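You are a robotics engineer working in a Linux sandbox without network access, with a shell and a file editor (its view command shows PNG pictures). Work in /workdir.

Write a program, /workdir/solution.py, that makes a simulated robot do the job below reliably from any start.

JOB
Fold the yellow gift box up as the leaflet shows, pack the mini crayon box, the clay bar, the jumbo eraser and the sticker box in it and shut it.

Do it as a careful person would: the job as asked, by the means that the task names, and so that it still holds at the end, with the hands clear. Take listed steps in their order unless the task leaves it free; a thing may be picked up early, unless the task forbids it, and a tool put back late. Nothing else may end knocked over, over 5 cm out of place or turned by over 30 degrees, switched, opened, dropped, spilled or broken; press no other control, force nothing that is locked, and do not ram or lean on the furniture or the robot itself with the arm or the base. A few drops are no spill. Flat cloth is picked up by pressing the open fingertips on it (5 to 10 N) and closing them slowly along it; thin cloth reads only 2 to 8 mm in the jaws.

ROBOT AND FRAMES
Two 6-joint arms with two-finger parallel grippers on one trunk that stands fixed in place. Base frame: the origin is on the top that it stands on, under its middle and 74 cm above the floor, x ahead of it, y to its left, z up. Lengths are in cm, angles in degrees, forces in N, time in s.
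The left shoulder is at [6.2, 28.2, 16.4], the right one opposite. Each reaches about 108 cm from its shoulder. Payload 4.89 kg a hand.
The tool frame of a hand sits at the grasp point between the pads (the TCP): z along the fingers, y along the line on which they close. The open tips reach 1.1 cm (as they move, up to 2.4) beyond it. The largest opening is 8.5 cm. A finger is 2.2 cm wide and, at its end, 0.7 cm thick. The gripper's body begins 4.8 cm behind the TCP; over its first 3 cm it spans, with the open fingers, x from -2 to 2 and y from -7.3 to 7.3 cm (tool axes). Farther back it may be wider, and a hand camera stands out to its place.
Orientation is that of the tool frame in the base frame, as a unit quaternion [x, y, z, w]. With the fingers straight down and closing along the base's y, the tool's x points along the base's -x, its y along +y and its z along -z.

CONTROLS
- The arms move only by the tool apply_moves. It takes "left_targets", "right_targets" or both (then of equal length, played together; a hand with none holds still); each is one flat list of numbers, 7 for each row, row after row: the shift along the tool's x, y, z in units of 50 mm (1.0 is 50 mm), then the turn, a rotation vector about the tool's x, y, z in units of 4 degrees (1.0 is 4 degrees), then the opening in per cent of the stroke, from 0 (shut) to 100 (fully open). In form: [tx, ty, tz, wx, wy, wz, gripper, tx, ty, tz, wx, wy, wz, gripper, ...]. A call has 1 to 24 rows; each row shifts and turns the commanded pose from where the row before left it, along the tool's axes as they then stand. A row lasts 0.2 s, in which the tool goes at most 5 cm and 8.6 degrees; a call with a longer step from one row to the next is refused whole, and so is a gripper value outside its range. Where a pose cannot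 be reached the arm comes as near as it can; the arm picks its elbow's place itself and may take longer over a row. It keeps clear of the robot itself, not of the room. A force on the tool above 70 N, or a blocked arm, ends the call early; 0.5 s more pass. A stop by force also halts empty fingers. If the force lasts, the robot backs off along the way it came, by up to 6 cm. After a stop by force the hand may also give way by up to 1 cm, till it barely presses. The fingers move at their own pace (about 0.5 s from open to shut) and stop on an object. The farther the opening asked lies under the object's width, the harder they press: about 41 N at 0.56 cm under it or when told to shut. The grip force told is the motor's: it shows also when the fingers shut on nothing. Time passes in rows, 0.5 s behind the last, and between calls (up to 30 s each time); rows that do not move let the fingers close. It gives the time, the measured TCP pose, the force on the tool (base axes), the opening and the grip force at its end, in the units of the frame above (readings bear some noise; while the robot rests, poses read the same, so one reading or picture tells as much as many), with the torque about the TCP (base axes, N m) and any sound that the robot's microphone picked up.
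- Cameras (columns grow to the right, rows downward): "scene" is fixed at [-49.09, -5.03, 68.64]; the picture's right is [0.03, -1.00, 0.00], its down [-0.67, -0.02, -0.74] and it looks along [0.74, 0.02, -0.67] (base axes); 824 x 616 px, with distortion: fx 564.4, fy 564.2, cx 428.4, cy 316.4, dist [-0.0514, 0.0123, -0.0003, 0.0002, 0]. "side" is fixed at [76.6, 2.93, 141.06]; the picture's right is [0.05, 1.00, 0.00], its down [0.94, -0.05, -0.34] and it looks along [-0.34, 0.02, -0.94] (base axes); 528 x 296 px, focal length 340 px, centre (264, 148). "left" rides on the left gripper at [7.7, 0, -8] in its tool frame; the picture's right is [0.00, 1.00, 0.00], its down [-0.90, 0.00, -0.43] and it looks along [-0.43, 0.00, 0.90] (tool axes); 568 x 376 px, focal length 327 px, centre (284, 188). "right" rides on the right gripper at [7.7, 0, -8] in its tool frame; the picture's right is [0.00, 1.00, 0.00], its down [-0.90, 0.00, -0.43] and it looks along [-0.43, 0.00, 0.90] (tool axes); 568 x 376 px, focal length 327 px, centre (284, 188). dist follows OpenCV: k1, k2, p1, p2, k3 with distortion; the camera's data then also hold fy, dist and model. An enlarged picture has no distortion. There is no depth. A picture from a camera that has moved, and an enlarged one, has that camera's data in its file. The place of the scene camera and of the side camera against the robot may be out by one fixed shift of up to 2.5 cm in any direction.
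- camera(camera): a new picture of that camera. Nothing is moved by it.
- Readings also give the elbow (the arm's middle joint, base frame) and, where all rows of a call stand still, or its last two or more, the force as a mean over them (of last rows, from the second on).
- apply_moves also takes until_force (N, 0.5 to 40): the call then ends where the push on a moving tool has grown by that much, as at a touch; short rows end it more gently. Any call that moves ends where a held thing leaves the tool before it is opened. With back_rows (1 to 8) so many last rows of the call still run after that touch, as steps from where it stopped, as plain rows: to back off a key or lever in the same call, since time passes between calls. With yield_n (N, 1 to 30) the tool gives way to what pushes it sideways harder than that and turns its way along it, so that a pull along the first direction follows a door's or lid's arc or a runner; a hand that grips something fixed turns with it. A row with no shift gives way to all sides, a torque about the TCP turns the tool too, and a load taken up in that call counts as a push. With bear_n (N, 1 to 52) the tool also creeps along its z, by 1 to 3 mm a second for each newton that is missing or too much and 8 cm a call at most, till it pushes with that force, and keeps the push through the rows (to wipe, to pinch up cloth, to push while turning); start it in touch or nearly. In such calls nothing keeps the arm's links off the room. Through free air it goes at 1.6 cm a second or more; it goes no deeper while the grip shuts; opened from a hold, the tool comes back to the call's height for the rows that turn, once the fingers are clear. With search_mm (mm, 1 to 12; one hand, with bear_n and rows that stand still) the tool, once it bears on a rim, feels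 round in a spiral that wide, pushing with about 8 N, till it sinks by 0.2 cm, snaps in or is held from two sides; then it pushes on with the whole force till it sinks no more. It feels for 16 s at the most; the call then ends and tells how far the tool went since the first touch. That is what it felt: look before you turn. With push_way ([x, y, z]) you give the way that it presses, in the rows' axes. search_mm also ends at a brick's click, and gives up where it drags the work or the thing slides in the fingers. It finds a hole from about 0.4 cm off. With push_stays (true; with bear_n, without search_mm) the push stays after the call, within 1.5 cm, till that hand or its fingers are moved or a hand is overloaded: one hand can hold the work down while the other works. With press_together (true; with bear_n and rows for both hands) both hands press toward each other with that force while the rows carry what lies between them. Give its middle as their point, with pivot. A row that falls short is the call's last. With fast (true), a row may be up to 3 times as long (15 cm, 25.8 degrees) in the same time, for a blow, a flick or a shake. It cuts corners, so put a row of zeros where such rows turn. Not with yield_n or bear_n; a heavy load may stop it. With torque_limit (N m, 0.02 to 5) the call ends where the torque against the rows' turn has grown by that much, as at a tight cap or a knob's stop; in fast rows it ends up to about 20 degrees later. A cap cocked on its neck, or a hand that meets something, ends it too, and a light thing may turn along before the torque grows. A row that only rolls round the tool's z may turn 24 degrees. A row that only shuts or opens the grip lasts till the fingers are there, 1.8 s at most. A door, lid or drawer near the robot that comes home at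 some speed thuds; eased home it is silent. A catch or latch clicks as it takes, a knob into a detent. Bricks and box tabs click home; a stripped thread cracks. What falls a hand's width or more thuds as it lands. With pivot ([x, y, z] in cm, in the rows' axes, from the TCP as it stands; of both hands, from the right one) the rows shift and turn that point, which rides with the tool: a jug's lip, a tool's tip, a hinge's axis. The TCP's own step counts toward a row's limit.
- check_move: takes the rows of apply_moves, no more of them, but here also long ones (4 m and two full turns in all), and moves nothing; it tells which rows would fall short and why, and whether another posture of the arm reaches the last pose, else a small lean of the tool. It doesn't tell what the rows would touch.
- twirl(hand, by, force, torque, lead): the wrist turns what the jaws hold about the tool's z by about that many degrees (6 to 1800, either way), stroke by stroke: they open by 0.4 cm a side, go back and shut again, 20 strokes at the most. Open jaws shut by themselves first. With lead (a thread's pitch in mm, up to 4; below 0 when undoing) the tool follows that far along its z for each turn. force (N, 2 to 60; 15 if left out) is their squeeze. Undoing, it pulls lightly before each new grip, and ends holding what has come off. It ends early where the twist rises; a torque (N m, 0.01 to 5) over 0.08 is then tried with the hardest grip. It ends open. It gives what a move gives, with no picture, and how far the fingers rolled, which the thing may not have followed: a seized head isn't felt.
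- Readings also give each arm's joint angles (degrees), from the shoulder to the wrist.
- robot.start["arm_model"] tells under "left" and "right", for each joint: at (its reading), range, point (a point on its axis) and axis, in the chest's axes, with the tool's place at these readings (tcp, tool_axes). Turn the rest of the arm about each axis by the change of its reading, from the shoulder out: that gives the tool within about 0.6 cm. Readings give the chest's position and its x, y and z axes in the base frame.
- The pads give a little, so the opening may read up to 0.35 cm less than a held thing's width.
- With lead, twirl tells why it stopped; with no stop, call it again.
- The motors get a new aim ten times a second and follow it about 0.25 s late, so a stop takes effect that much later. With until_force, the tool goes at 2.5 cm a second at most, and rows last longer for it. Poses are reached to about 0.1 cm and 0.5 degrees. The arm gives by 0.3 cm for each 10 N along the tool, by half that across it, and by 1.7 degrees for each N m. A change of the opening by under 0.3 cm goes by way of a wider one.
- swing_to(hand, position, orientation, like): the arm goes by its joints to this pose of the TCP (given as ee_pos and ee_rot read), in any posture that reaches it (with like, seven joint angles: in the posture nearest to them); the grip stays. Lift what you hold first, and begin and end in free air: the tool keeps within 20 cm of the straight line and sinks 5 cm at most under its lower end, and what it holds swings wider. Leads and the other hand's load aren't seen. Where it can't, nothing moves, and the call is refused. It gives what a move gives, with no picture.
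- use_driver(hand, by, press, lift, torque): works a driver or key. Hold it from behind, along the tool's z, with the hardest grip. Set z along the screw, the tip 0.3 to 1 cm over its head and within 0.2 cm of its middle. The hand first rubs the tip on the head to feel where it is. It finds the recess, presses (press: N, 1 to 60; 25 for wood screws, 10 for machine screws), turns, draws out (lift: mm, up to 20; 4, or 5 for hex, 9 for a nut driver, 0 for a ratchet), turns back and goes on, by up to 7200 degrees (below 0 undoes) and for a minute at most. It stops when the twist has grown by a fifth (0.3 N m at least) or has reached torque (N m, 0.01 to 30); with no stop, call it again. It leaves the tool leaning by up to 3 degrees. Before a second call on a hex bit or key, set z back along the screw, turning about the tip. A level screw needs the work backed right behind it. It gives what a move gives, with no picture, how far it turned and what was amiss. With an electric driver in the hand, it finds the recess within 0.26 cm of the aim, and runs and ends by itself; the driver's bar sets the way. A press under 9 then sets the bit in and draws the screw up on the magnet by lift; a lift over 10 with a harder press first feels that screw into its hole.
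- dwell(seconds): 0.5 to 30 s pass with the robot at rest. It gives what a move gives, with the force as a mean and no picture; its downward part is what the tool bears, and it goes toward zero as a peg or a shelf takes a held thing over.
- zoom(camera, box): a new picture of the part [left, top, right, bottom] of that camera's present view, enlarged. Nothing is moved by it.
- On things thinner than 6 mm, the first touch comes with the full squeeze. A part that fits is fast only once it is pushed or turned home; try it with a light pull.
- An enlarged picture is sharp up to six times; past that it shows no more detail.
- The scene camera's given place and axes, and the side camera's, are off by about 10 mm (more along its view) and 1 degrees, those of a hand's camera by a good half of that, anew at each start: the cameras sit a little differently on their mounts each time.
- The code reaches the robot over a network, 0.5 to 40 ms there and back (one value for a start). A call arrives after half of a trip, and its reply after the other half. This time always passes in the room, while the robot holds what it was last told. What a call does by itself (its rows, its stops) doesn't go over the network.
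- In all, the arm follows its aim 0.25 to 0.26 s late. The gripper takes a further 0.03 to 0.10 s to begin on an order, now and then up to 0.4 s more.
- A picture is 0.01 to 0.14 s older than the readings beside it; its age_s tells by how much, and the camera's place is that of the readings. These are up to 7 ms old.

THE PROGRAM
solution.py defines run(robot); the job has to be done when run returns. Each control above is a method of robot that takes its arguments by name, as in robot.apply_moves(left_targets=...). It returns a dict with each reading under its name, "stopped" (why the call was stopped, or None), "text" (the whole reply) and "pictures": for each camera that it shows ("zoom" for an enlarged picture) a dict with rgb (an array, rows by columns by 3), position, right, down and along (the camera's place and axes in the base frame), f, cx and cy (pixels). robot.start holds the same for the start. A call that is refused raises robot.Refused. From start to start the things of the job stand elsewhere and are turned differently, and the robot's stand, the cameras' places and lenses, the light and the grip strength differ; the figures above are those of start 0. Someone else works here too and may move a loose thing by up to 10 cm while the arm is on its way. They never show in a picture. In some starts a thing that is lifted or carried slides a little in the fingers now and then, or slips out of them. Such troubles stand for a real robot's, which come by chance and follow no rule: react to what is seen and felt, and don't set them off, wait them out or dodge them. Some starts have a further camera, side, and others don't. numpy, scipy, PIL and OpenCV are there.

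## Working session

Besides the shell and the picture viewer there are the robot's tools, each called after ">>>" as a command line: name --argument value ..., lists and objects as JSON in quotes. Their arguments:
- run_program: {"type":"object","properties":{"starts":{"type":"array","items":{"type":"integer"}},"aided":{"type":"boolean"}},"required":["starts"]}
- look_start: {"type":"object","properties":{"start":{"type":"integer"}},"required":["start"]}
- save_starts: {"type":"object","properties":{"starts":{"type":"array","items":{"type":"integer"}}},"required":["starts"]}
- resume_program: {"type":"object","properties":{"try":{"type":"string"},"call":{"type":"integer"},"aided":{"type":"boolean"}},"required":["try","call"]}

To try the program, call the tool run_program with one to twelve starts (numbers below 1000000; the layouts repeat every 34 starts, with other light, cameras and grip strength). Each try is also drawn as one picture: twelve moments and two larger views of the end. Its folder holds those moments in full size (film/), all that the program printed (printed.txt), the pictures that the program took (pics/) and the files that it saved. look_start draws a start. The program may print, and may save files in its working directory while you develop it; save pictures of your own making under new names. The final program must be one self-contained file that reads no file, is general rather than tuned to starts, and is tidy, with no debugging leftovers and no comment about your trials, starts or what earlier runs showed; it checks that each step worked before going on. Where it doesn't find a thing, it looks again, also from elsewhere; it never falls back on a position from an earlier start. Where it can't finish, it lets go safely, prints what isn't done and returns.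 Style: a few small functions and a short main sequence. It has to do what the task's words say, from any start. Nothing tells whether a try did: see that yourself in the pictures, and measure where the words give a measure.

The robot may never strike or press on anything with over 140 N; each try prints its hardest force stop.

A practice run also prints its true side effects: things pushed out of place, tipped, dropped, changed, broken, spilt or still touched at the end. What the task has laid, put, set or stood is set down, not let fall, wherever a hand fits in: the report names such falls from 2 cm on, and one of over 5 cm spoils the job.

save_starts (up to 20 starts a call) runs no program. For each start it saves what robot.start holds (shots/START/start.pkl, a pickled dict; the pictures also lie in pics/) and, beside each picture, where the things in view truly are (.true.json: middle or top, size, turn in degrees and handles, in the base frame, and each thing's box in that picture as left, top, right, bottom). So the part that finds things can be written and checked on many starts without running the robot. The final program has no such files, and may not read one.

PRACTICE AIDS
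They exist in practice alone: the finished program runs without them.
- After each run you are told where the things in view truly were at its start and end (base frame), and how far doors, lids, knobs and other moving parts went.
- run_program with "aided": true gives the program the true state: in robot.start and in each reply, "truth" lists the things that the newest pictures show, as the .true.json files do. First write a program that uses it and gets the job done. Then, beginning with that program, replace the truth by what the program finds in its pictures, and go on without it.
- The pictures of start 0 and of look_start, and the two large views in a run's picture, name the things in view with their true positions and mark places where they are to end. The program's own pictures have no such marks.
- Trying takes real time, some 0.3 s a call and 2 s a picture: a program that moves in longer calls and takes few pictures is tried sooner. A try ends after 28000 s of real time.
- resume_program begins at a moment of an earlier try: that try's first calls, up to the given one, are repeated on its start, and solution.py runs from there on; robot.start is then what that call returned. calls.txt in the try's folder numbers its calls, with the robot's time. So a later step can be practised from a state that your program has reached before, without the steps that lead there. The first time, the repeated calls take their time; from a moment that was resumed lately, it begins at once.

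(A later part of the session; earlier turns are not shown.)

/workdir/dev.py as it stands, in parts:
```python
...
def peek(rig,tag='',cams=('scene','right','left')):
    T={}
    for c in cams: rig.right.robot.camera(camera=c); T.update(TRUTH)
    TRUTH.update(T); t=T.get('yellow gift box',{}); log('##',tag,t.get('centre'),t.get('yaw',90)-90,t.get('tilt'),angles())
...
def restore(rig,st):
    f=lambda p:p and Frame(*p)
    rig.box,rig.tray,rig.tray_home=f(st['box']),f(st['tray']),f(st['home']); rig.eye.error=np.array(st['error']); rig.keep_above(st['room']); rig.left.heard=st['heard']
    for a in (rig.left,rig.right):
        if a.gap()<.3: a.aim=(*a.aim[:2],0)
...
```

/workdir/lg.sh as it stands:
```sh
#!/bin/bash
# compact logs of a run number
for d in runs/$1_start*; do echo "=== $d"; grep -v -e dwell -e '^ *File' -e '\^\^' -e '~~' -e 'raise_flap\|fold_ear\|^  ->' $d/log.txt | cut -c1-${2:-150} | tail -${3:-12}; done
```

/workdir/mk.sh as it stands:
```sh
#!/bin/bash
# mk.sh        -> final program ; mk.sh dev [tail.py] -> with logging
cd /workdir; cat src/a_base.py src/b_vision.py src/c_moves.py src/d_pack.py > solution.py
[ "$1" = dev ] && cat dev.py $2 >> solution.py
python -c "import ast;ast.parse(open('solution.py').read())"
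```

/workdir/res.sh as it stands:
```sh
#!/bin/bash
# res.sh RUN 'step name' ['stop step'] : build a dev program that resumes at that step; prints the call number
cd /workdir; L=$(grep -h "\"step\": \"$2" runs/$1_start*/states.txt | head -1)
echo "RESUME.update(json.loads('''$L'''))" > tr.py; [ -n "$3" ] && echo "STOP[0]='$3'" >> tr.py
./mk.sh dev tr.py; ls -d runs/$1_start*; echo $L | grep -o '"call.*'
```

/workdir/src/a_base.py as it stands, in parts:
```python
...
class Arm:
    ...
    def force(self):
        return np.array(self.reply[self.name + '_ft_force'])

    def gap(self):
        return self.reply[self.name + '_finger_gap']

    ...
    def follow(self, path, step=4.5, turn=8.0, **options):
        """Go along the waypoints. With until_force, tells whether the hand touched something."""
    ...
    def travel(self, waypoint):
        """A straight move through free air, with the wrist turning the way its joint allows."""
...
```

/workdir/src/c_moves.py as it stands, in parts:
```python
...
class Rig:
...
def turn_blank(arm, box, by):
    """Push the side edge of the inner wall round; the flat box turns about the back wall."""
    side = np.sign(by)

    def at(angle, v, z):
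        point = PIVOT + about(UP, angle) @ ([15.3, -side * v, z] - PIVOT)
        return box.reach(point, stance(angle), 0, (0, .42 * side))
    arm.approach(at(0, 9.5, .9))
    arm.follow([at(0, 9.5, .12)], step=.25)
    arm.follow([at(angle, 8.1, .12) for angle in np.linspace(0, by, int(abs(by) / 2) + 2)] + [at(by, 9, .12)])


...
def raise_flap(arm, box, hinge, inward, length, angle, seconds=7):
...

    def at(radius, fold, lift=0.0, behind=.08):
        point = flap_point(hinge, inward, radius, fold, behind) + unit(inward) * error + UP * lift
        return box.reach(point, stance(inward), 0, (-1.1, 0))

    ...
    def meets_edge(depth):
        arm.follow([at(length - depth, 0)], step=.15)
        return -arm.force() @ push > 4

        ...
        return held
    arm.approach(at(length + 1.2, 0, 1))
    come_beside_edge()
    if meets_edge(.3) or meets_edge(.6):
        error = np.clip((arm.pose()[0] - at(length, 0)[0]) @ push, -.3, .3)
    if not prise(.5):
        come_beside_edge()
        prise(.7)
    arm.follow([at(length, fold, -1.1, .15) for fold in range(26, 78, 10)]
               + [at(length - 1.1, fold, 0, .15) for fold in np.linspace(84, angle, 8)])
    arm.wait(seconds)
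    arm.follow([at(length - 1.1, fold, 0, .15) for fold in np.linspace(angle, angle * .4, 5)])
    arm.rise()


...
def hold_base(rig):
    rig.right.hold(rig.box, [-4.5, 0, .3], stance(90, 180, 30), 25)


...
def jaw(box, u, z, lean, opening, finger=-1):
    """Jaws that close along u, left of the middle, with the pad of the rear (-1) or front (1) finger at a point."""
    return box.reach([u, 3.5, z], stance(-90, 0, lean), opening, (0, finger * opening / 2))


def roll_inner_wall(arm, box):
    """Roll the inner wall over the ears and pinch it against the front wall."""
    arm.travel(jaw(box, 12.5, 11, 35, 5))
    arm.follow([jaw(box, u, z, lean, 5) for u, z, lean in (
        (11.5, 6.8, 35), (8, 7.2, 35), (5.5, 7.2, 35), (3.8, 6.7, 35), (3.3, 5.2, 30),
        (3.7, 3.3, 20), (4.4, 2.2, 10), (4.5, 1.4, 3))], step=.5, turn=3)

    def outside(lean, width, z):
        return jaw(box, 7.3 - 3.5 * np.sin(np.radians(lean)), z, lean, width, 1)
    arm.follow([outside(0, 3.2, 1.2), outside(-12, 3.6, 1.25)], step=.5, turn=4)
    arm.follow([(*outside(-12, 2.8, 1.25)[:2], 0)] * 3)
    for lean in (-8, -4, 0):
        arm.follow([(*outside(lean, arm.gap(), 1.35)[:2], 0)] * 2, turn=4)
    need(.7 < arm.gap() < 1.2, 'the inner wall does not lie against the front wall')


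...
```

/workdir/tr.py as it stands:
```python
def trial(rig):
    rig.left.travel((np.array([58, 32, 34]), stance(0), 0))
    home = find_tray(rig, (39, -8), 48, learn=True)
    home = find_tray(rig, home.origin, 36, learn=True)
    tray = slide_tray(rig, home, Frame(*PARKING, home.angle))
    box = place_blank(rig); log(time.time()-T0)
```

View /workdir/runs/054_start10/film.png

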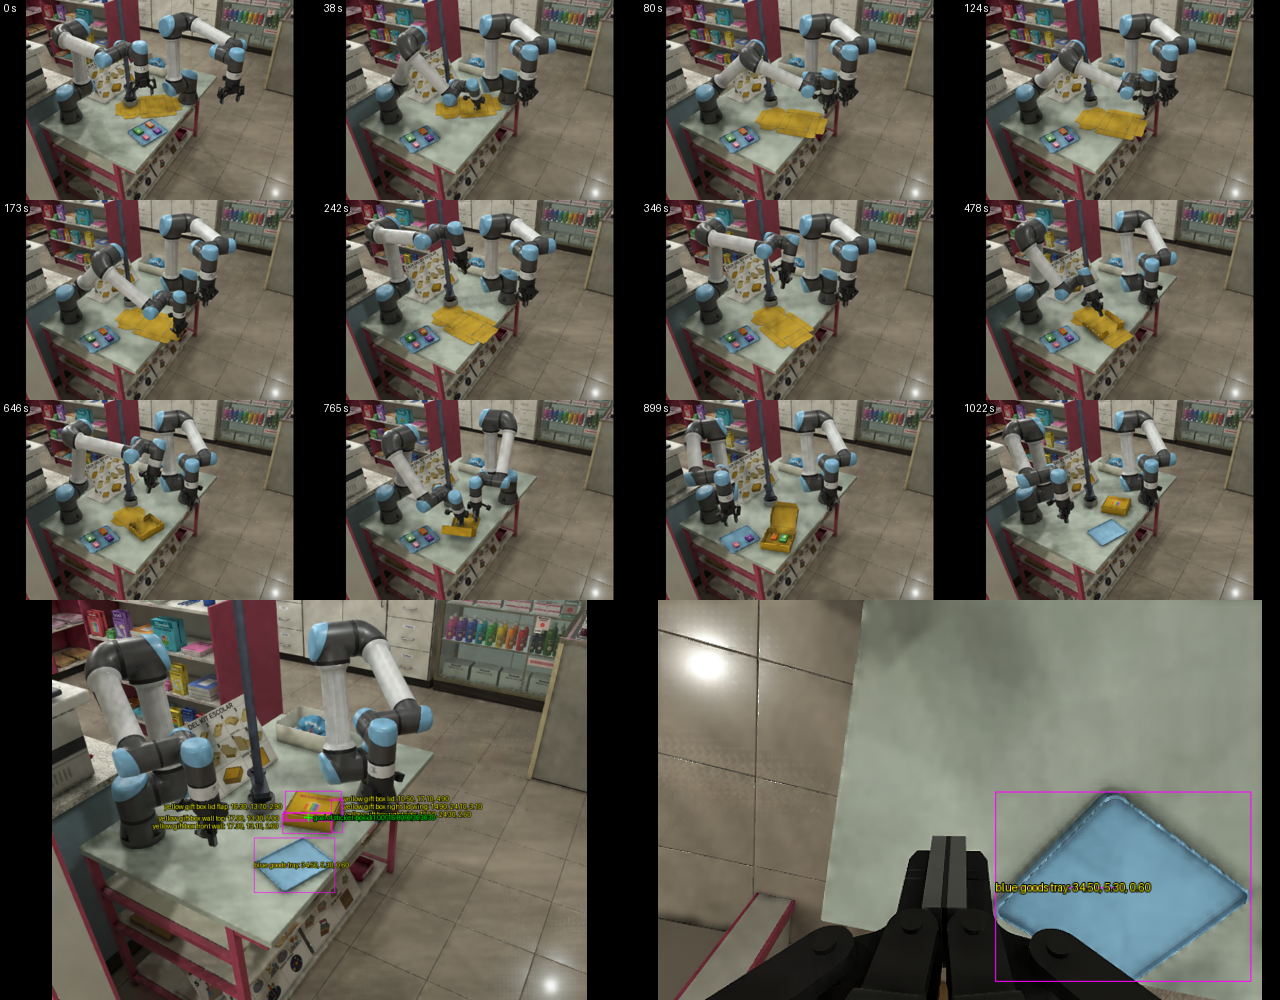

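```bash
cd /workdir && cp -r src src_054; awk '$1>=46 && $1<=72' runs/054_start10/moves.txt | cut -c1-80; awk '/raise the front wall/,/fold in the back/' runs/054_start10/moves.txt | grep -e ' l ' -e '^\*' | cut -c1-80; grep -e ' 14 tip' -e ' 1[5-9] tip' runs/054_start10/moves.txt | awk '$1>190' | grep -v 'F \[ *-*0\.[0-9]* *-*0\.[0-9]* *-*0\.[0-9 ]*\]' | cut -c1-80
```

```text
46 t77 r 15 tip [ 40.21 -18.1   17.62] F [-0.4  0.4  0.8] gap 0.0 
47 t80 r 13 tip [25.41 33.94  2.73] F [ 0.2 -0.2 -0.8] gap 0.0 
48 t81 r 1 tip [26.   33.59  0.78] F [-0.4  0.6  0.5] gap 0.0 
49 t82 r 3 tip [25.99 33.82  0.18] F [0.2 0.3 0.4] gap 0.0 
50 t87 r 22 tip [43.33 23.39  0.26] F [-0.4  0.3  0.6] gap 0.0 
51 t88 r 1 tip [43.24 23.17  2.87] F [ 0.7 -0.6  0.4] gap 0.0 
52 t90 r 10 tip [ 39.83 -17.83  17.63] F [-0.6  0.1 -0.4] gap 0.0 
53 t94 r 15 tip [23.56  8.26 35.9 ] F [ 0.2  0.8 -0.5] gap 0.0 
56 t98 r 15 tip [ 40.13 -18.02  17.76] F [0.1 1.  0.7] gap 0.0 
57 t102 r 13 tip [26.05 33.81  2.63] F [-0.2  0.1  0.6] gap 0.0 
58 t102 r 1 tip [26.27 33.78  0.95] F [ 0.3 -0.2  0.7] gap 0.0 
59 t104 r 4 tip [26.16 33.8   0.13] F [ 0.2 -0.2 -0.1] gap 0.0 
60 t109 r 22 tip [43.23 23.31  0.23] F [ 0.3 -0.3 -0.2] gap 0.0 
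61 t110 r 1 tip [43.43 23.45  2.94] F [-0.3  0.2  1. ] gap 0.0 
62 t112 r 11 tip [ 39.95 -18.04  17.84] F [-0.1  0.6 -1.1] gap 0.0 
63 t116 r 15 tip [23.15  8.4  35.83] F [ 0.7  0.3 -0.2] gap 0.0 
66 t121 r 15 tip [ 39.95 -17.86  17.5 ] F [0.  0.3 0.5] gap 0.0 
67 t124 r 13 tip [27.84 33.18  3.11] F [-0.1  0.2  0. ] gap 0.0 
68 t124 r 1 tip [27.84 33.35  0.7 ] F [ 0.4 -0.2  0.1] gap 0.0 
69 t126 r 3 tip [27.77 33.17  0.16] F [-0.1 -0.2  0.8] gap 0.0 
70 t130 r 20 tip [43.28 23.28  0.05] F [-0.1 -0.1 -0.3] gap 0.0 
71 t131 r 1 tip [43.4  23.25  2.83] F [ 0.4  0.  -0.9] gap 0.0 
72 t133 r 10 tip [ 39.74 -17.86  17.96] F [-0.3 -0.8 -0.4] gap 0.0 
* raise the front wall
261 t490 l 13 tip [19.59 -0.05  8.9 ] F [ 0.1  0.8 -0.2] gap 0.01 
262 t491 l 3 tip [19.52 -0.03  0.98] F [ 0.6 -0.5  0.2] gap 0.01 
263 t492 l 5 tip [19.14  0.02  0.29] F [ 0.3  0.1 -0.1] gap 0.01 
264 t494 l 3 tip [18.88  0.01  0.26] F [1.2 0.1 0.1] gap 0.01 
265 t495 l 6 tip [18.39  0.08  0.06] F [9.6 2.6 1.2] gap 0.01 
266 t499 l 14 tip [14.85  0.03  5.03] F [ 6.5  1.  11. ] gap 0.01 
267 t500 l 3 tip [19.22  0.21  2.55] F [-0.4  0.   0.5] gap 0.01 
268 t503 l 14 tip [12.51 -0.2   4.25] F [ 3.2 -1.2  1.7] gap 0.01 
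270 t508 l 5 tip [16.27 -0.17  2.68] F [ 1.4  1.1 -0.6] gap 0.01 
271 t509 l 2 tip [16.17 -0.13  8.97] F [-0.6  0.3  0.5] gap 0.01 
272 t512 l 13 tip [15.69  0.    7.22] F [0.6 0.7 0.2] gap 3.6 
273 t514 l 4 tip [13.38 -0.01  2.51] F [-0.   0.1  0.6] gap 3.6 
274 t514 l 2 tip [13.25 -0.05  2.47] F [ 1.7  0.  -0.4] gap 0.31 
275 t520 l 24 tip [6.42 0.03 7.38] F [ 3.4 -0.5 -0.8] gap 0.31 
277 t526 l 3 tip [8.66 0.02 6.91] F [-0.2  2.6  1.2] gap 0.31 
278 t528 l 2 tip [ 8.66 -0.12  6.95] F [0.9 0.3 0.3] gap 3.6 
279 t528 l 1 tip [ 7.61  0.11 11.4 ] F [-0.8  0.1 -0.4] gap 3.6 
281 t531 l 6 tip [21.02 17.37 17.65] F [ 1.2 -0.1 -0.7] gap 0.01 
* lock the inner wall
290 t542 l 5 tip [14.21  3.62  9.52] F [-0.5 -0.5  0.3] gap 5.01 
291 t547 l 24 tip [7.   3.37 5.47] F [0.9 0.3 0.4] gap 5.01 
292 t550 l 16 tip [7.03 3.27 4.42] F [0.4 1.2 3.6] gap 6.49 stopped in row 15 (l
296 t552 l 2 tip [7.22 3.27 5.22] F [0.5 0.2 1.4] gap 8.51 
297 t553 l 1 tip [7.27 3.3  8.73] F [-0.4 -0.6  0.4] gap 8.51 
299 t556 l 5 tip [21.37 17.07 17.52] F [ 0.1 -0.   0.7] gap 0.0 
* lock the inner wall
307 t565 l 5 tip [14.35  3.52  9.46] F [-0.6 -0.6  0.3] gap 5.07 
308 t571 l 24 tip [6.91 3.48 5.54] F [ 1.  -0.7  0.9] gap 5.07 
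309 t574 l 16 tip [7.2  3.44 1.48] F [-2.8 -1.5  3.9] gap 5.13 
310 t576 l 7 tip [6.43 3.48 1.03] F [-0.4 -0.3  4.5] gap 3.67 
311 t577 l 3 tip [7.14 3.51 1.1 ] F [9.2 1.8 4.7] gap 1.69 
312 t578 l 2 tip [7.03 3.54 1.14] F [-1.4 -2.2 -0.9] gap 1.41 
313 t579 l 3 tip [6.93 3.48 1.2 ] F [-3.6 -1.3 -1. ] gap 1.06 
314 t580 l 3 tip [6.94 3.44 1.25] F [ 0.1  0.5 -5.7] gap 0.94 
320 t588 l 2 tip [6.99 3.47 1.37] F [ 0.9 -0.4  0.7] gap 1.24 
322 t590 l 2 tip [6.99 3.48 1.42] F [0.2 0.7 0.3] gap 2.57 
324 t592 l 2 tip [6.92 3.42 9.12] F [-0.4 -0.2  0.2] gap 2.57 
325 t593 l 5 tip [21.1  16.92 17.57] F [ 0.1  0.5 -1.1] gap 0.0 
* fold in the back ears
200 t370 r 14 tip [ -0.4  -11.32   4.57] F [-1.1 -6.8  9.3] gap 0.0 
202 t374 r 14 tip [-0.61 -7.02  3.04] F [-0.1 -3.   2.4] gap 0.0 
221 t410 l 14 tip [-0.52 11.23  4.58] F [ 0.6  8.2 13.1] gap 0.01 
223 t414 l 14 tip [-0.34  7.18  2.81] F [2.6 1.5 2.4] gap 0.01 
247 t465 l 16 tip [ 4.03 -6.04  0.78] F [-0.7  1.5  0.2] gap 0.01 
266 t499 l 14 tip [14.85  0.03  5.03] F [ 6.5  1.  11. ] gap 0.01 
268 t503 l 14 tip [12.51 -0.2   4.25] F [ 3.2 -1.2  1.7] gap 0.01 
292 t550 l 16 tip [7.03 3.27 4.42] F [0.4 1.2 3.6] gap 6.49 stopped in row 15 (l
309 t574 l 16 tip [7.2  3.44 1.48] F [-2.8 -1.5  3.9] gap 5.13 
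338 t613 r 16 tip [-4.05 -5.89  0.81] F [-0.4  0.9 -1. ] gap 0.0 
345 t630 r 16 tip [-3.8   5.89  0.81] F [-1.2 -0.8  0. ] gap 0.0 
362 t668 r 18 tip [-8.95 -8.63  7.74] F [ 5.5 -2.2  2.4] gap 0.32 
383 t710 r 14 tip [-20.   -10.81   3.75] F [ 0.2 -8.9 11.5] gap 0.0 
385 t715 r 14 tip [-19.91  -6.89   1.55] F [0.  0.4 3.6] gap 0.0 
390 t730 l 16 tip [-13.87  28.56  17.3 ] F [ 1.  -0.4 -0.4] gap 0.0 
403 t753 l 14 tip [-20.01  10.91   3.77] F [-5.4  9.8 14.8] gap 0.0 
405 t758 l 14 tip [-20.02   6.88   1.53] F [0.3 1.8 2.5] gap 0.0 
424 t795 l 14 tip [-27.57   2.01   3.42] F [-2.5 -0.8  0.8] gap 0.0 
428 t803 l 15 tip [-27.61   1.99   3.15] F [-4.3 -0.2  1.3] gap 0.0 
430 t808 l 14 tip [-25.72   2.18   2.57] F [-4.4 -1.3 -0.3] gap 0.0 
508 t934 r 17 tip [ 2.84 -2.82  6.32] F [-0.9  0.4 -1.1] gap 3.96 
```

```bash
cd /workdir && python - <<'E'
p='src/c_moves.py'; s=open(p).read()
s=s.replace('''    arm.follow([at(0, 9.5, .12)], step=.25)
    arm.follow([at(angle, 8.1, .12) for angle in np.linspace(0, by, int(abs(by) / 2) + 2)] + [at(by, 9, .12)])
''','''    over_table = arm.follow([at(0, 9.5, -.4)], step=.2, until_force=3)
    arm.follow([at(angle, 8.1, -.07 if over_table else -.4) for angle in np.linspace(0, by, int(abs(by) / 2) + 2)])
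    arm.follow([at(by, 9, .3)])
''')
s=s.replace("lift=0.0, behind=.08):","lift=0.0, behind=.17):").replace("-arm.force() @ push > 4","-arm.force() @ push > 5")
s=s.replace("at(length, fold, -1.1, .15)","at(length, fold, -1.1)").replace("fold, 0, .15)","fold)").replace("def at(radius, fold, lift=0.0, behind=.17):","def at(radius, fold, lift=0.0):").replace("radius, fold, behind) + unit","radius, fold, .17) + unit")
old=s[s.index("    arm.travel(jaw(box, 12.5, 11, 35, 5))"):s.index("    def outside(")]
new='''    arm.travel(jaw(box, 12.5, 11.5, 40, 4.3))
    arm.follow([jaw(box, u, z, lean, 4.3) for u, z, lean in ROLL], step=.5, turn=3)

'''
s=s.replace(old,new).replace("def roll_inner_wall","""ROLL = [(11.8, 7.6, 40), (10.6, 7.55, 40), (7.8, 8.1, 40), (5.7, 7.9, 40), (4.3, 6.9, 40), (3.8, 5.5, 32),
        (3.75, 3.8, 25), (4.4, 2.2, 10), (4.5, 1.4, 3)]


def roll_inner_wall""")
open(p,'w').write(s)
E
sed -n '/^def raise_flap/,/^def fold_side/p' src/c_moves.py | grep -n "at(" | head -20; ./res.sh 054 'lock the inner'; cat >> tr.py <<'E'
def trial(rig):
    CALL[0]=RESUME['call']; restore(rig,RESUME); arm,box=rig.left,rig.box
    hold_base(rig)
    arm.travel(jaw(box, 12.5, 11.5, 40, 4.3))
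    for w in ROLL:
        arm.follow([jaw(box,*w,4.3)],step=.5,turn=3)
        if w[0]<10: peek(rig,f'{w} {arm.force()@box.axes} {arm.gap()}',('left','right'))
E
./mk.sh dev tr.py; python mont.py 054_start10 $(ls runs/054_start10/pics | grep right.png | tail -5 | head -3 | sed 's/.png//')
```

```text
5:    def at(radius, fold, lift=0.0):
10:        arm.follow([at(length + 1.2, 0, .3), at(length + .8, 0, .15)], step=.3)
11:        arm.follow([at(length + .4, 0)], step=.2)
14:        arm.follow([at(length - depth, 0)], step=.15)
18:        arm.follow([at(length - bite, fold) for fold in (0, *np.linspace(3, 72, 13))], step=.6)
20:        arm.follow([at(length + .5, 72), at(length + 1.2, 50), at(length + 1.2, 22)])
22:    arm.approach(at(length + 1.2, 0, 1))
25:        error = np.clip((arm.pose()[0] - at(length, 0)[0]) @ push, -.3, .3)
29:    arm.follow([at(length, fold, -1.1) for fold in range(26, 78, 10)]
30:               + [at(length - 1.1, fold) for fold in np.linspace(84, angle, 8)])
32:    arm.follow([at(length - 1.1, fold) for fold in np.linspace(angle, angle * .4, 5)])
runs/054_start10
"call": 285}
```

View /tmp/a.png

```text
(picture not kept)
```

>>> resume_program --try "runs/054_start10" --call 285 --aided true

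```text
start 10: the program ran to its end; ended at 556 s after 28 calls; force stops 0; side effects: kit tray was pushed out of place; kit box is still touched; kit box inner is still touched; picture: runs/055_start10/film.png
truly, at the start (base frame, cm): yellow gift box middle [7.6, 17.4, 0.2], turned 174.0 degrees; mini crayon box middle [33.1, -0.1, 1.3], turned 116.0 degrees; yellow gift box inside top [7.6, 17.2, 0.3], turned 174.0 degrees; clay bar middle [29.1, 8.0, 1.3], turned 116.0 degrees; jumbo eraser middle [40.0, 3.3, 1.2], turned 116.0 degrees; sticker box middle [36.0, 11.4, 1.3], turned 116.0 degrees; blue goods tray middle [34.4, 5.6, 0.6], turned 116.0 degrees; yellow gift box left back ear middle [17.6, 6.7, 0.2], turned to 0.0 degrees (shut 90.0, open 0.0); yellow gift box left side middle [18.6, 16.2, 0.2], turned to 0.0 degrees (shut 90.0, open 0.0); yellow gift box left lid wing middle [15.6, -2.5, 0.2], turned to 0.0 degrees (shut 90.0, open 0.0); yellow gift box left front ear middle [19.6, 25.9, 0.2], turned to -0.0 degrees (shut 90.0, open 0.0)
truly, at the end (base frame, cm): yellow gift box middle [31.1, 5.4, 0.1], turned 118.0 degrees; mini crayon box middle [31.9, -29.8, 1.3], turned 115.0 degrees; yellow gift box inside top [30.9, 5.3, 0.3], turned 118.0 degrees; clay bar middle [28.0, -21.7, 1.3], turned 115.0 degrees; jumbo eraser middle [38.8, -26.6, 1.2], turned 115.0 degrees; sticker box middle [34.9, -18.4, 1.3], turned 115.0 degrees; yellow gift box wall top middle [37.1, 8.6, 5.2], turned to 41.4 degrees (shut 90.0, open 0.0); yellow gift box inner wall middle [35.2, 7.5, 4.2], turned to 80.3 degrees (shut 90.0, open 0.0); yellow gift box right front ear middle [34.1, 13.8, 2.8], turned to 94.1 degrees (shut 90.0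, open 0.0); yellow gift box front wall middle [37.4, 8.7, 2.6], turned to 91.1 degrees (shut 90.0, open 0.0); yellow gift box back wall middle [22.6, 0.9, 0.2], turned to 0.2 degrees (shut 90.0, open 0.0); yellow gift box right side middle [26.9, 13.2, 2.5], turned to 84.1 degrees (shut 90.0, open 0.0); yellow gift box left back ear middle [26.7, -6.7, 2.5], turned to -0.3 degrees (shut 90.0, open 0.0); yellow gift box left front ear middle [39.1, 3.1, 2.4], turned to 106.8 degrees (shut 90.0, open 0.0); yellow gift box left side middle [35.1, -2.2, 2.6], turned to 92.2 degrees (shut 90.0, open 0.0); yellow gift box right back ear middle [18.5, 8.7, 2.5], turned to -0.1 degrees (shut 90.0, open 0.0)
truly, parts that move: yellow gift box left back ear turns from 90 (shut) to 0 (open) degrees: 0 at the start, -0.3 to 0.3 on the way, -0.3 at the end; yellow gift box left side turns from 90 (shut) to 0 (open) degrees: 0 at the start, 0 to 134.3 on the way, 92.2 at the end; yellow gift box left lid wing turns from 90 (shut) to 0 (open) degrees: 0 at the start, 0 to 0.5 on the way, 0.5 at the end; yellow gift box left front ear turns from 90 (shut) to 0 (open) degrees: -0 at the start, -0.5 to 155 on the way, 106.8 at the end; yellow gift box back wall turns from 90 (shut) to 0 (open) degrees: -0 at the start, -0.8 to 0.5 on the way, 0.2 at the end; yellow gift box lid turns from 90 (shut) to 0 (open) degrees: 0 at the start, -0.2 to 0.1 on the way, -0.1 at the end; yellow gift box front wall turns from 90 (shut) to 0 (open) degrees: -0 at the start, -5.4 to 91.1 on the way, 91.1 at the end; yellow gift box wall top turns from 90 (shut) to 0 (open) degrees: -0 at the start, -3 to 88.1 on the way, 41.4 at the end
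partial trial ended
```

```bash
cd /workdir; ./lg.sh 055 170 30
```

```text
=== runs/055_start10
## (7.8, 8.1, 40) [ 0.62 -0.55  0.5 ] 4.33 [31.1, 5.3, 0.1] 28.0 0 F=68 I=4 Lfe=91 Ls=74 Rfe=88 Rs=76 T=45
## (5.7, 7.9, 40) [ 0.89 -0.24  0.2 ] 4.33 [31.1, 5.3, 0.1] 28.0 0 F=79 I=4 Lfe=91 Ls=74 Rfe=88 Rs=76 T=49
## (4.3, 6.9, 40) [ 0.22 -0.23  2.1 ] 4.34 [31.1, 5.4, 0.1] 28.0 0 F=85 I=8 Lfe=100 Ls=76 Rfe=98 Rs=78 T=60
## (3.8, 5.5, 32) [-1.51  0.78  5.4 ] 4.41 [31.1, 5.4, 0.1] 28.0 0 F=86 I=12 Lfe=109 Ls=82 Rfe=105 Rs=83 T=74
## (3.75, 3.8, 25) [-0.41  2.91 20.4 ] 4.59 [31.1, 5.4, 0.1] 28.0 0 F=86 I=15 Lfe=110 Ls=92 Rfe=103 Rs=91 T=88
## (4.4, 2.2, 10) [-6.35  6.66 40.7 ] 4.87 [31.1, 5.4, 0.1] 28.0 0 F=91 I=80 Lfe=108 Ls=92 Rfe=94 Rs=84 T=40
## (4.5, 1.4, 3) [-25.49   9.93  49.2 ] 5.47 [31.1, 5.4, 0.1] 28.0 0 F=91 I=80 Lfe=107 Ls=92 Rfe=94 Rs=84 T=41
```

```bash
cd /workdir && ls && cat mk.sh res.sh lg.sh && wc -l src/*
```

```text
cmrows.pkl
dev.py
fitcol.py
kin.py
lay.py
leaf.py
lg.sh
lib.py
lib0.py
lib_aided.py
mk.sh
mont.py
o1.py
o2.py
o3.py
o4.py
pics
res.sh
runs
shots
solution.py
src
src_044
src_052
src_054
start0
survey.py
t1.py
t2.py
t3.py
t4.py
tr.py
util.py
#!/bin/bash
# mk.sh        -> final program ; mk.sh dev [tail.py] -> with logging
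cd /workdir; cat src/a_base.py src/b_vision.py src/c_moves.py src/d_pack.py > solution.py
[ "$1" = dev ] && cat dev.py $2 >> solution.py
python -c "import ast;ast.parse(open('solution.py').read())"
#!/bin/bash
# res.sh RUN 'step name' ['stop step'] : build a dev program that resumes at that step; prints the call number
cd /workdir; L=$(grep -h "\"step\": \"$2" runs/$1_start*/states.txt | head -1)
echo "RESUME.update(json.loads('''$L'''))" > tr.py; [ -n "$3" ] && echo "STOP[0]='$3'" >> tr.py
./mk.sh dev tr.py; ls -d runs/$1_start*; echo $L | grep -o '"call.*'
#!/bin/bash
# compact logs of a run number
for d in runs/$1_start*; do echo "=== $d"; grep -v -e dwell -e '^ *File' -e '\^\^' -e '~~' -e 'raise_flap\|fold_ear\|^  ->' $d/log.txt | cut -c1-${2:-150} | tail -${3:-12}; done
  193 src/a_base.py
  197 src/b_vision.py
  365 src/c_moves.py
  159 src/d_pack.py
  914 total
```

```bash
cd /workdir && cat src/a_base.py
```

```text
"""Fold the flat gift box as its leaflet shows, pack the four goods and shut it.

Lengths are in cm and angles in degrees. In the box's own frame u points from the
middle of the base panel to the front wall, v to the left of that and z up.
"""
from collections import namedtuple
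from contextlib import suppress
from functools import partial

import cv2
import numpy as np
from scipy.optimize import least_squares
from scipy.spatial.transform import Rotation

UP = np.array([0.0, 0.0, 1.0])
STROKE = 8.5


class Trouble(Exception):
    """A step did not work."""


def need(condition, complaint):
    if not condition:
        raise Trouble(complaint)


# ---------------------------------------------------------------- geometry

def unit(angle):
    return np.array([np.cos(np.radians(angle)), np.sin(np.radians(angle)), 0.0])


def wrap(angle, middle=0.0, period=360.0):
    return (angle - middle + period / 2) % period - period / 2 + middle


def about(axis, angle):
    return Rotation.from_rotvec(np.multiply(axis, angle), degrees=True).as_matrix()


def stance(yaw, towards=0.0, lean=0.0):
    """Fingers down, camera on the side opposite to yaw, wrist leaning towards a direction."""
    return about(unit(towards + 90), lean) @ about(UP, yaw) @ np.diag([-1.0, 1.0, -1.0])


def yaw_and_lean(rotation):
    """The inverse of stance, with the lean as a rotation vector."""
    axis = np.cross(UP, -rotation[:, 2])
    lean = axis / (np.linalg.norm(axis) + 1e-12) * np.degrees(np.arccos(np.clip(-rotation[2, 2], -1, 1)))
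    back = -(about(lean, -1) @ rotation)[:, 0]
    return np.degrees(np.arctan2(back[1], back[0])), lean


def tip_length(opening):
    """How far the fingertips reach beyond the TCP."""
    return np.interp(opening / STROKE, [0, .15, .3, .5, .75, 1], [2.39, 2.45, 2.4, 2.22, 1.79, 1.1])


def lowest_corner(rotation):
    """The point of the shut fingertips that touches a level face first, in tool axes."""
    drop = -rotation[2, :2]
    return np.sign(drop) * (abs(drop) > .02) * [1.1, .42]


class Frame:
    """Where a thing lies on the table."""

    def __init__(self, x, y, angle):
        self.pose = np.array([x, y, angle], float)
        self.origin, self.angle, self.axes = np.array([x, y, 0.0]), angle, about(UP, angle)

    def world(self, points):
        return self.origin + np.asarray(points, float) @ self.axes.T

    def local(self, points):
        return (np.asarray(points, float) - self.origin) @ self.axes

    def moved(self, u, v):
        return Frame(*self.world([u, v, 0])[:2], self.angle)

    def reach(self, point, rotation, opening=0.0, spot=(0, 0)):
        """The waypoint that puts a spot of the fingertips (tool x, y) on a point of this frame."""
        rotation = self.axes @ rotation
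        return self.world(point) - rotation @ [*spot, tip_length(opening)], rotation, opening


# ---------------------------------------------------------------- arms

class Arm:
    """One arm. A waypoint is (TCP position, rotation matrix, opening)."""

    def __init__(self, robot, name, middle_yaw, rest):
        self.robot, self.name, self.middle_yaw, self.rest_pose = robot, name, middle_yaw, rest
        self.reply = robot.start
        self.aim = (*self.pose(), min(STROKE, self.gap()))
        self.headroom, self.heard = 9.0, ''

    def pose(self):
        return (np.array(self.reply[self.name + '_ee_pos']),
                Rotation.from_quat(self.reply[self.name + '_ee_rot']).as_matrix())

    def force(self):
        return np.array(self.reply[self.name + '_ft_force'])

    def gap(self):
        return self.reply[self.name + '_finger_gap']

    def tip(self, spot=(0, 0)):
        position, rotation = self.pose()
        return position + rotation @ [*spot, tip_length(self.aim[2])]

    def rows(self, path, step, turn):
        """Cut a path into rows for apply_moves, each with the waypoint at which it ends."""
        position, rotation, _ = self.aim
        for goal, facing, opening in path:
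            swing = Rotation.from_matrix(rotation.T @ facing).as_rotvec(degrees=True)
            count = int(np.ceil(max(np.linalg.norm(goal - position) / step, np.linalg.norm(swing) / turn, 1e-3)))
            shift, swing = (goal - position) / count, swing / count
            for _ in range(count):
                row = [*(rotation.T @ shift / 5), *(swing / 4), np.clip(opening / STROKE * 100, 0, 100)]
                position, rotation = position + shift, rotation @ about(swing, 1)
                yield row, (position, rotation, opening)

    def follow(self, path, step=4.5, turn=8.0, **options):
        """Go along the waypoints. With until_force, tells whether the hand touched something."""
        rows = list(self.rows(path, step, turn))
        for first in range(0, len(rows), 24):
            batch = rows[first:first + 24]
            targets = [float(number) for row, _ in batch for number in row]
            self.reply = self.robot.apply_moves(**{self.name + '_targets': targets}, **options)
            self.aim = batch[-1][1]
            self.heard += str(self.reply.get('heard', ''))
            short = 'out of reach' in self.reply['text']
            free = first + 24 >= len(rows) and np.linalg.norm(self.force()) < 1.6
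            if free or short or self.reply['stopped'] or 'bear_n' in options:
                self.aim = (*self.pose(), self.aim[2])
            need(not short, f'the {self.name} arm cannot reach its pose')
            if self.reply['stopped']:
                need('until_force' in options, f'the {self.name} hand was stopped ({self.reply["stopped"]})')
                return True
        return False

    def shift(self, by, **options):
        return self.follow([(self.aim[0] + by, *self.aim[1:])], **options)

    def grip(self, opening):
        self.follow([(*self.aim[:2], opening)] * 2)

    def wait(self, seconds):
        self.reply = self.robot.dwell(seconds=seconds)

    def rise(self):
        lift = self.headroom - self.tip()[2]
        if lift > .3:
            self.shift(UP * lift)

    def travel(self, waypoint):
        """A straight move through free air, with the wrist turning the way its joint allows."""
        (yaw0, lean0), (yaw1, lean1) = yaw_and_lean(self.aim[1]), yaw_and_lean(waypoint[1])
        yaw0, yaw1 = wrap(yaw0, self.middle_yaw), wrap(yaw1, self.middle_yaw)
        start, way = self.aim[0], waypoint[0] - self.aim[0]
        count = int(np.ceil(max(np.hypot(yaw1 - yaw0, np.linalg.norm(lean1 - lean0)) / 7.5, np.linalg.norm(way) / 4.4, 1)))
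        self.follow([(start + way * t, about(lean0 + (lean1 - lean0) * t, 1) @ stance(yaw0 + (yaw1 - yaw0) * t),
                      waypoint[2]) for t in np.arange(1, count + 1) / count])

    def approach(self, waypoint):
        """Rise, pass over everything and come straight down on the waypoint."""
        position, rotation, opening = waypoint
        self.rise()
        self.travel((position + UP * max(0, self.headroom + 2.4 - position[2]), rotation, opening))
        self.follow([waypoint], step=3)

    def rest(self):
        self.rise()
        if np.linalg.norm(self.aim[0] - self.rest_pose[0]) > 1:
            self.travel(self.rest_pose)

    def let_go(self):
        if self.gap() > self.aim[2] + .15:
            self.grip(self.gap() + 2)
        self.rise()

    def bear(self, newtons, stay=True):
        self.follow([self.aim] * 4, bear_n=newtons, push_stays=stay, push_way=list(self.aim[1].T @ -UP))

    def hold(self, frame, point, rotation, newtons, spot=None, stay=True):
        """Press the shut fingertips on a point and keep them there."""
        spot = lowest_corner(rotation) if spot is None else spot
        self.approach(frame.reach(np.add(point, UP * .8), rotation, 0, spot))
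        self.shift(UP * -1.7, step=.25, until_force=2)
        self.bear(newtons, stay)
        need(abs(self.tip(spot)[2] - point[2]) < .6, f'the {self.name} hand did not come to bear on the card')
```

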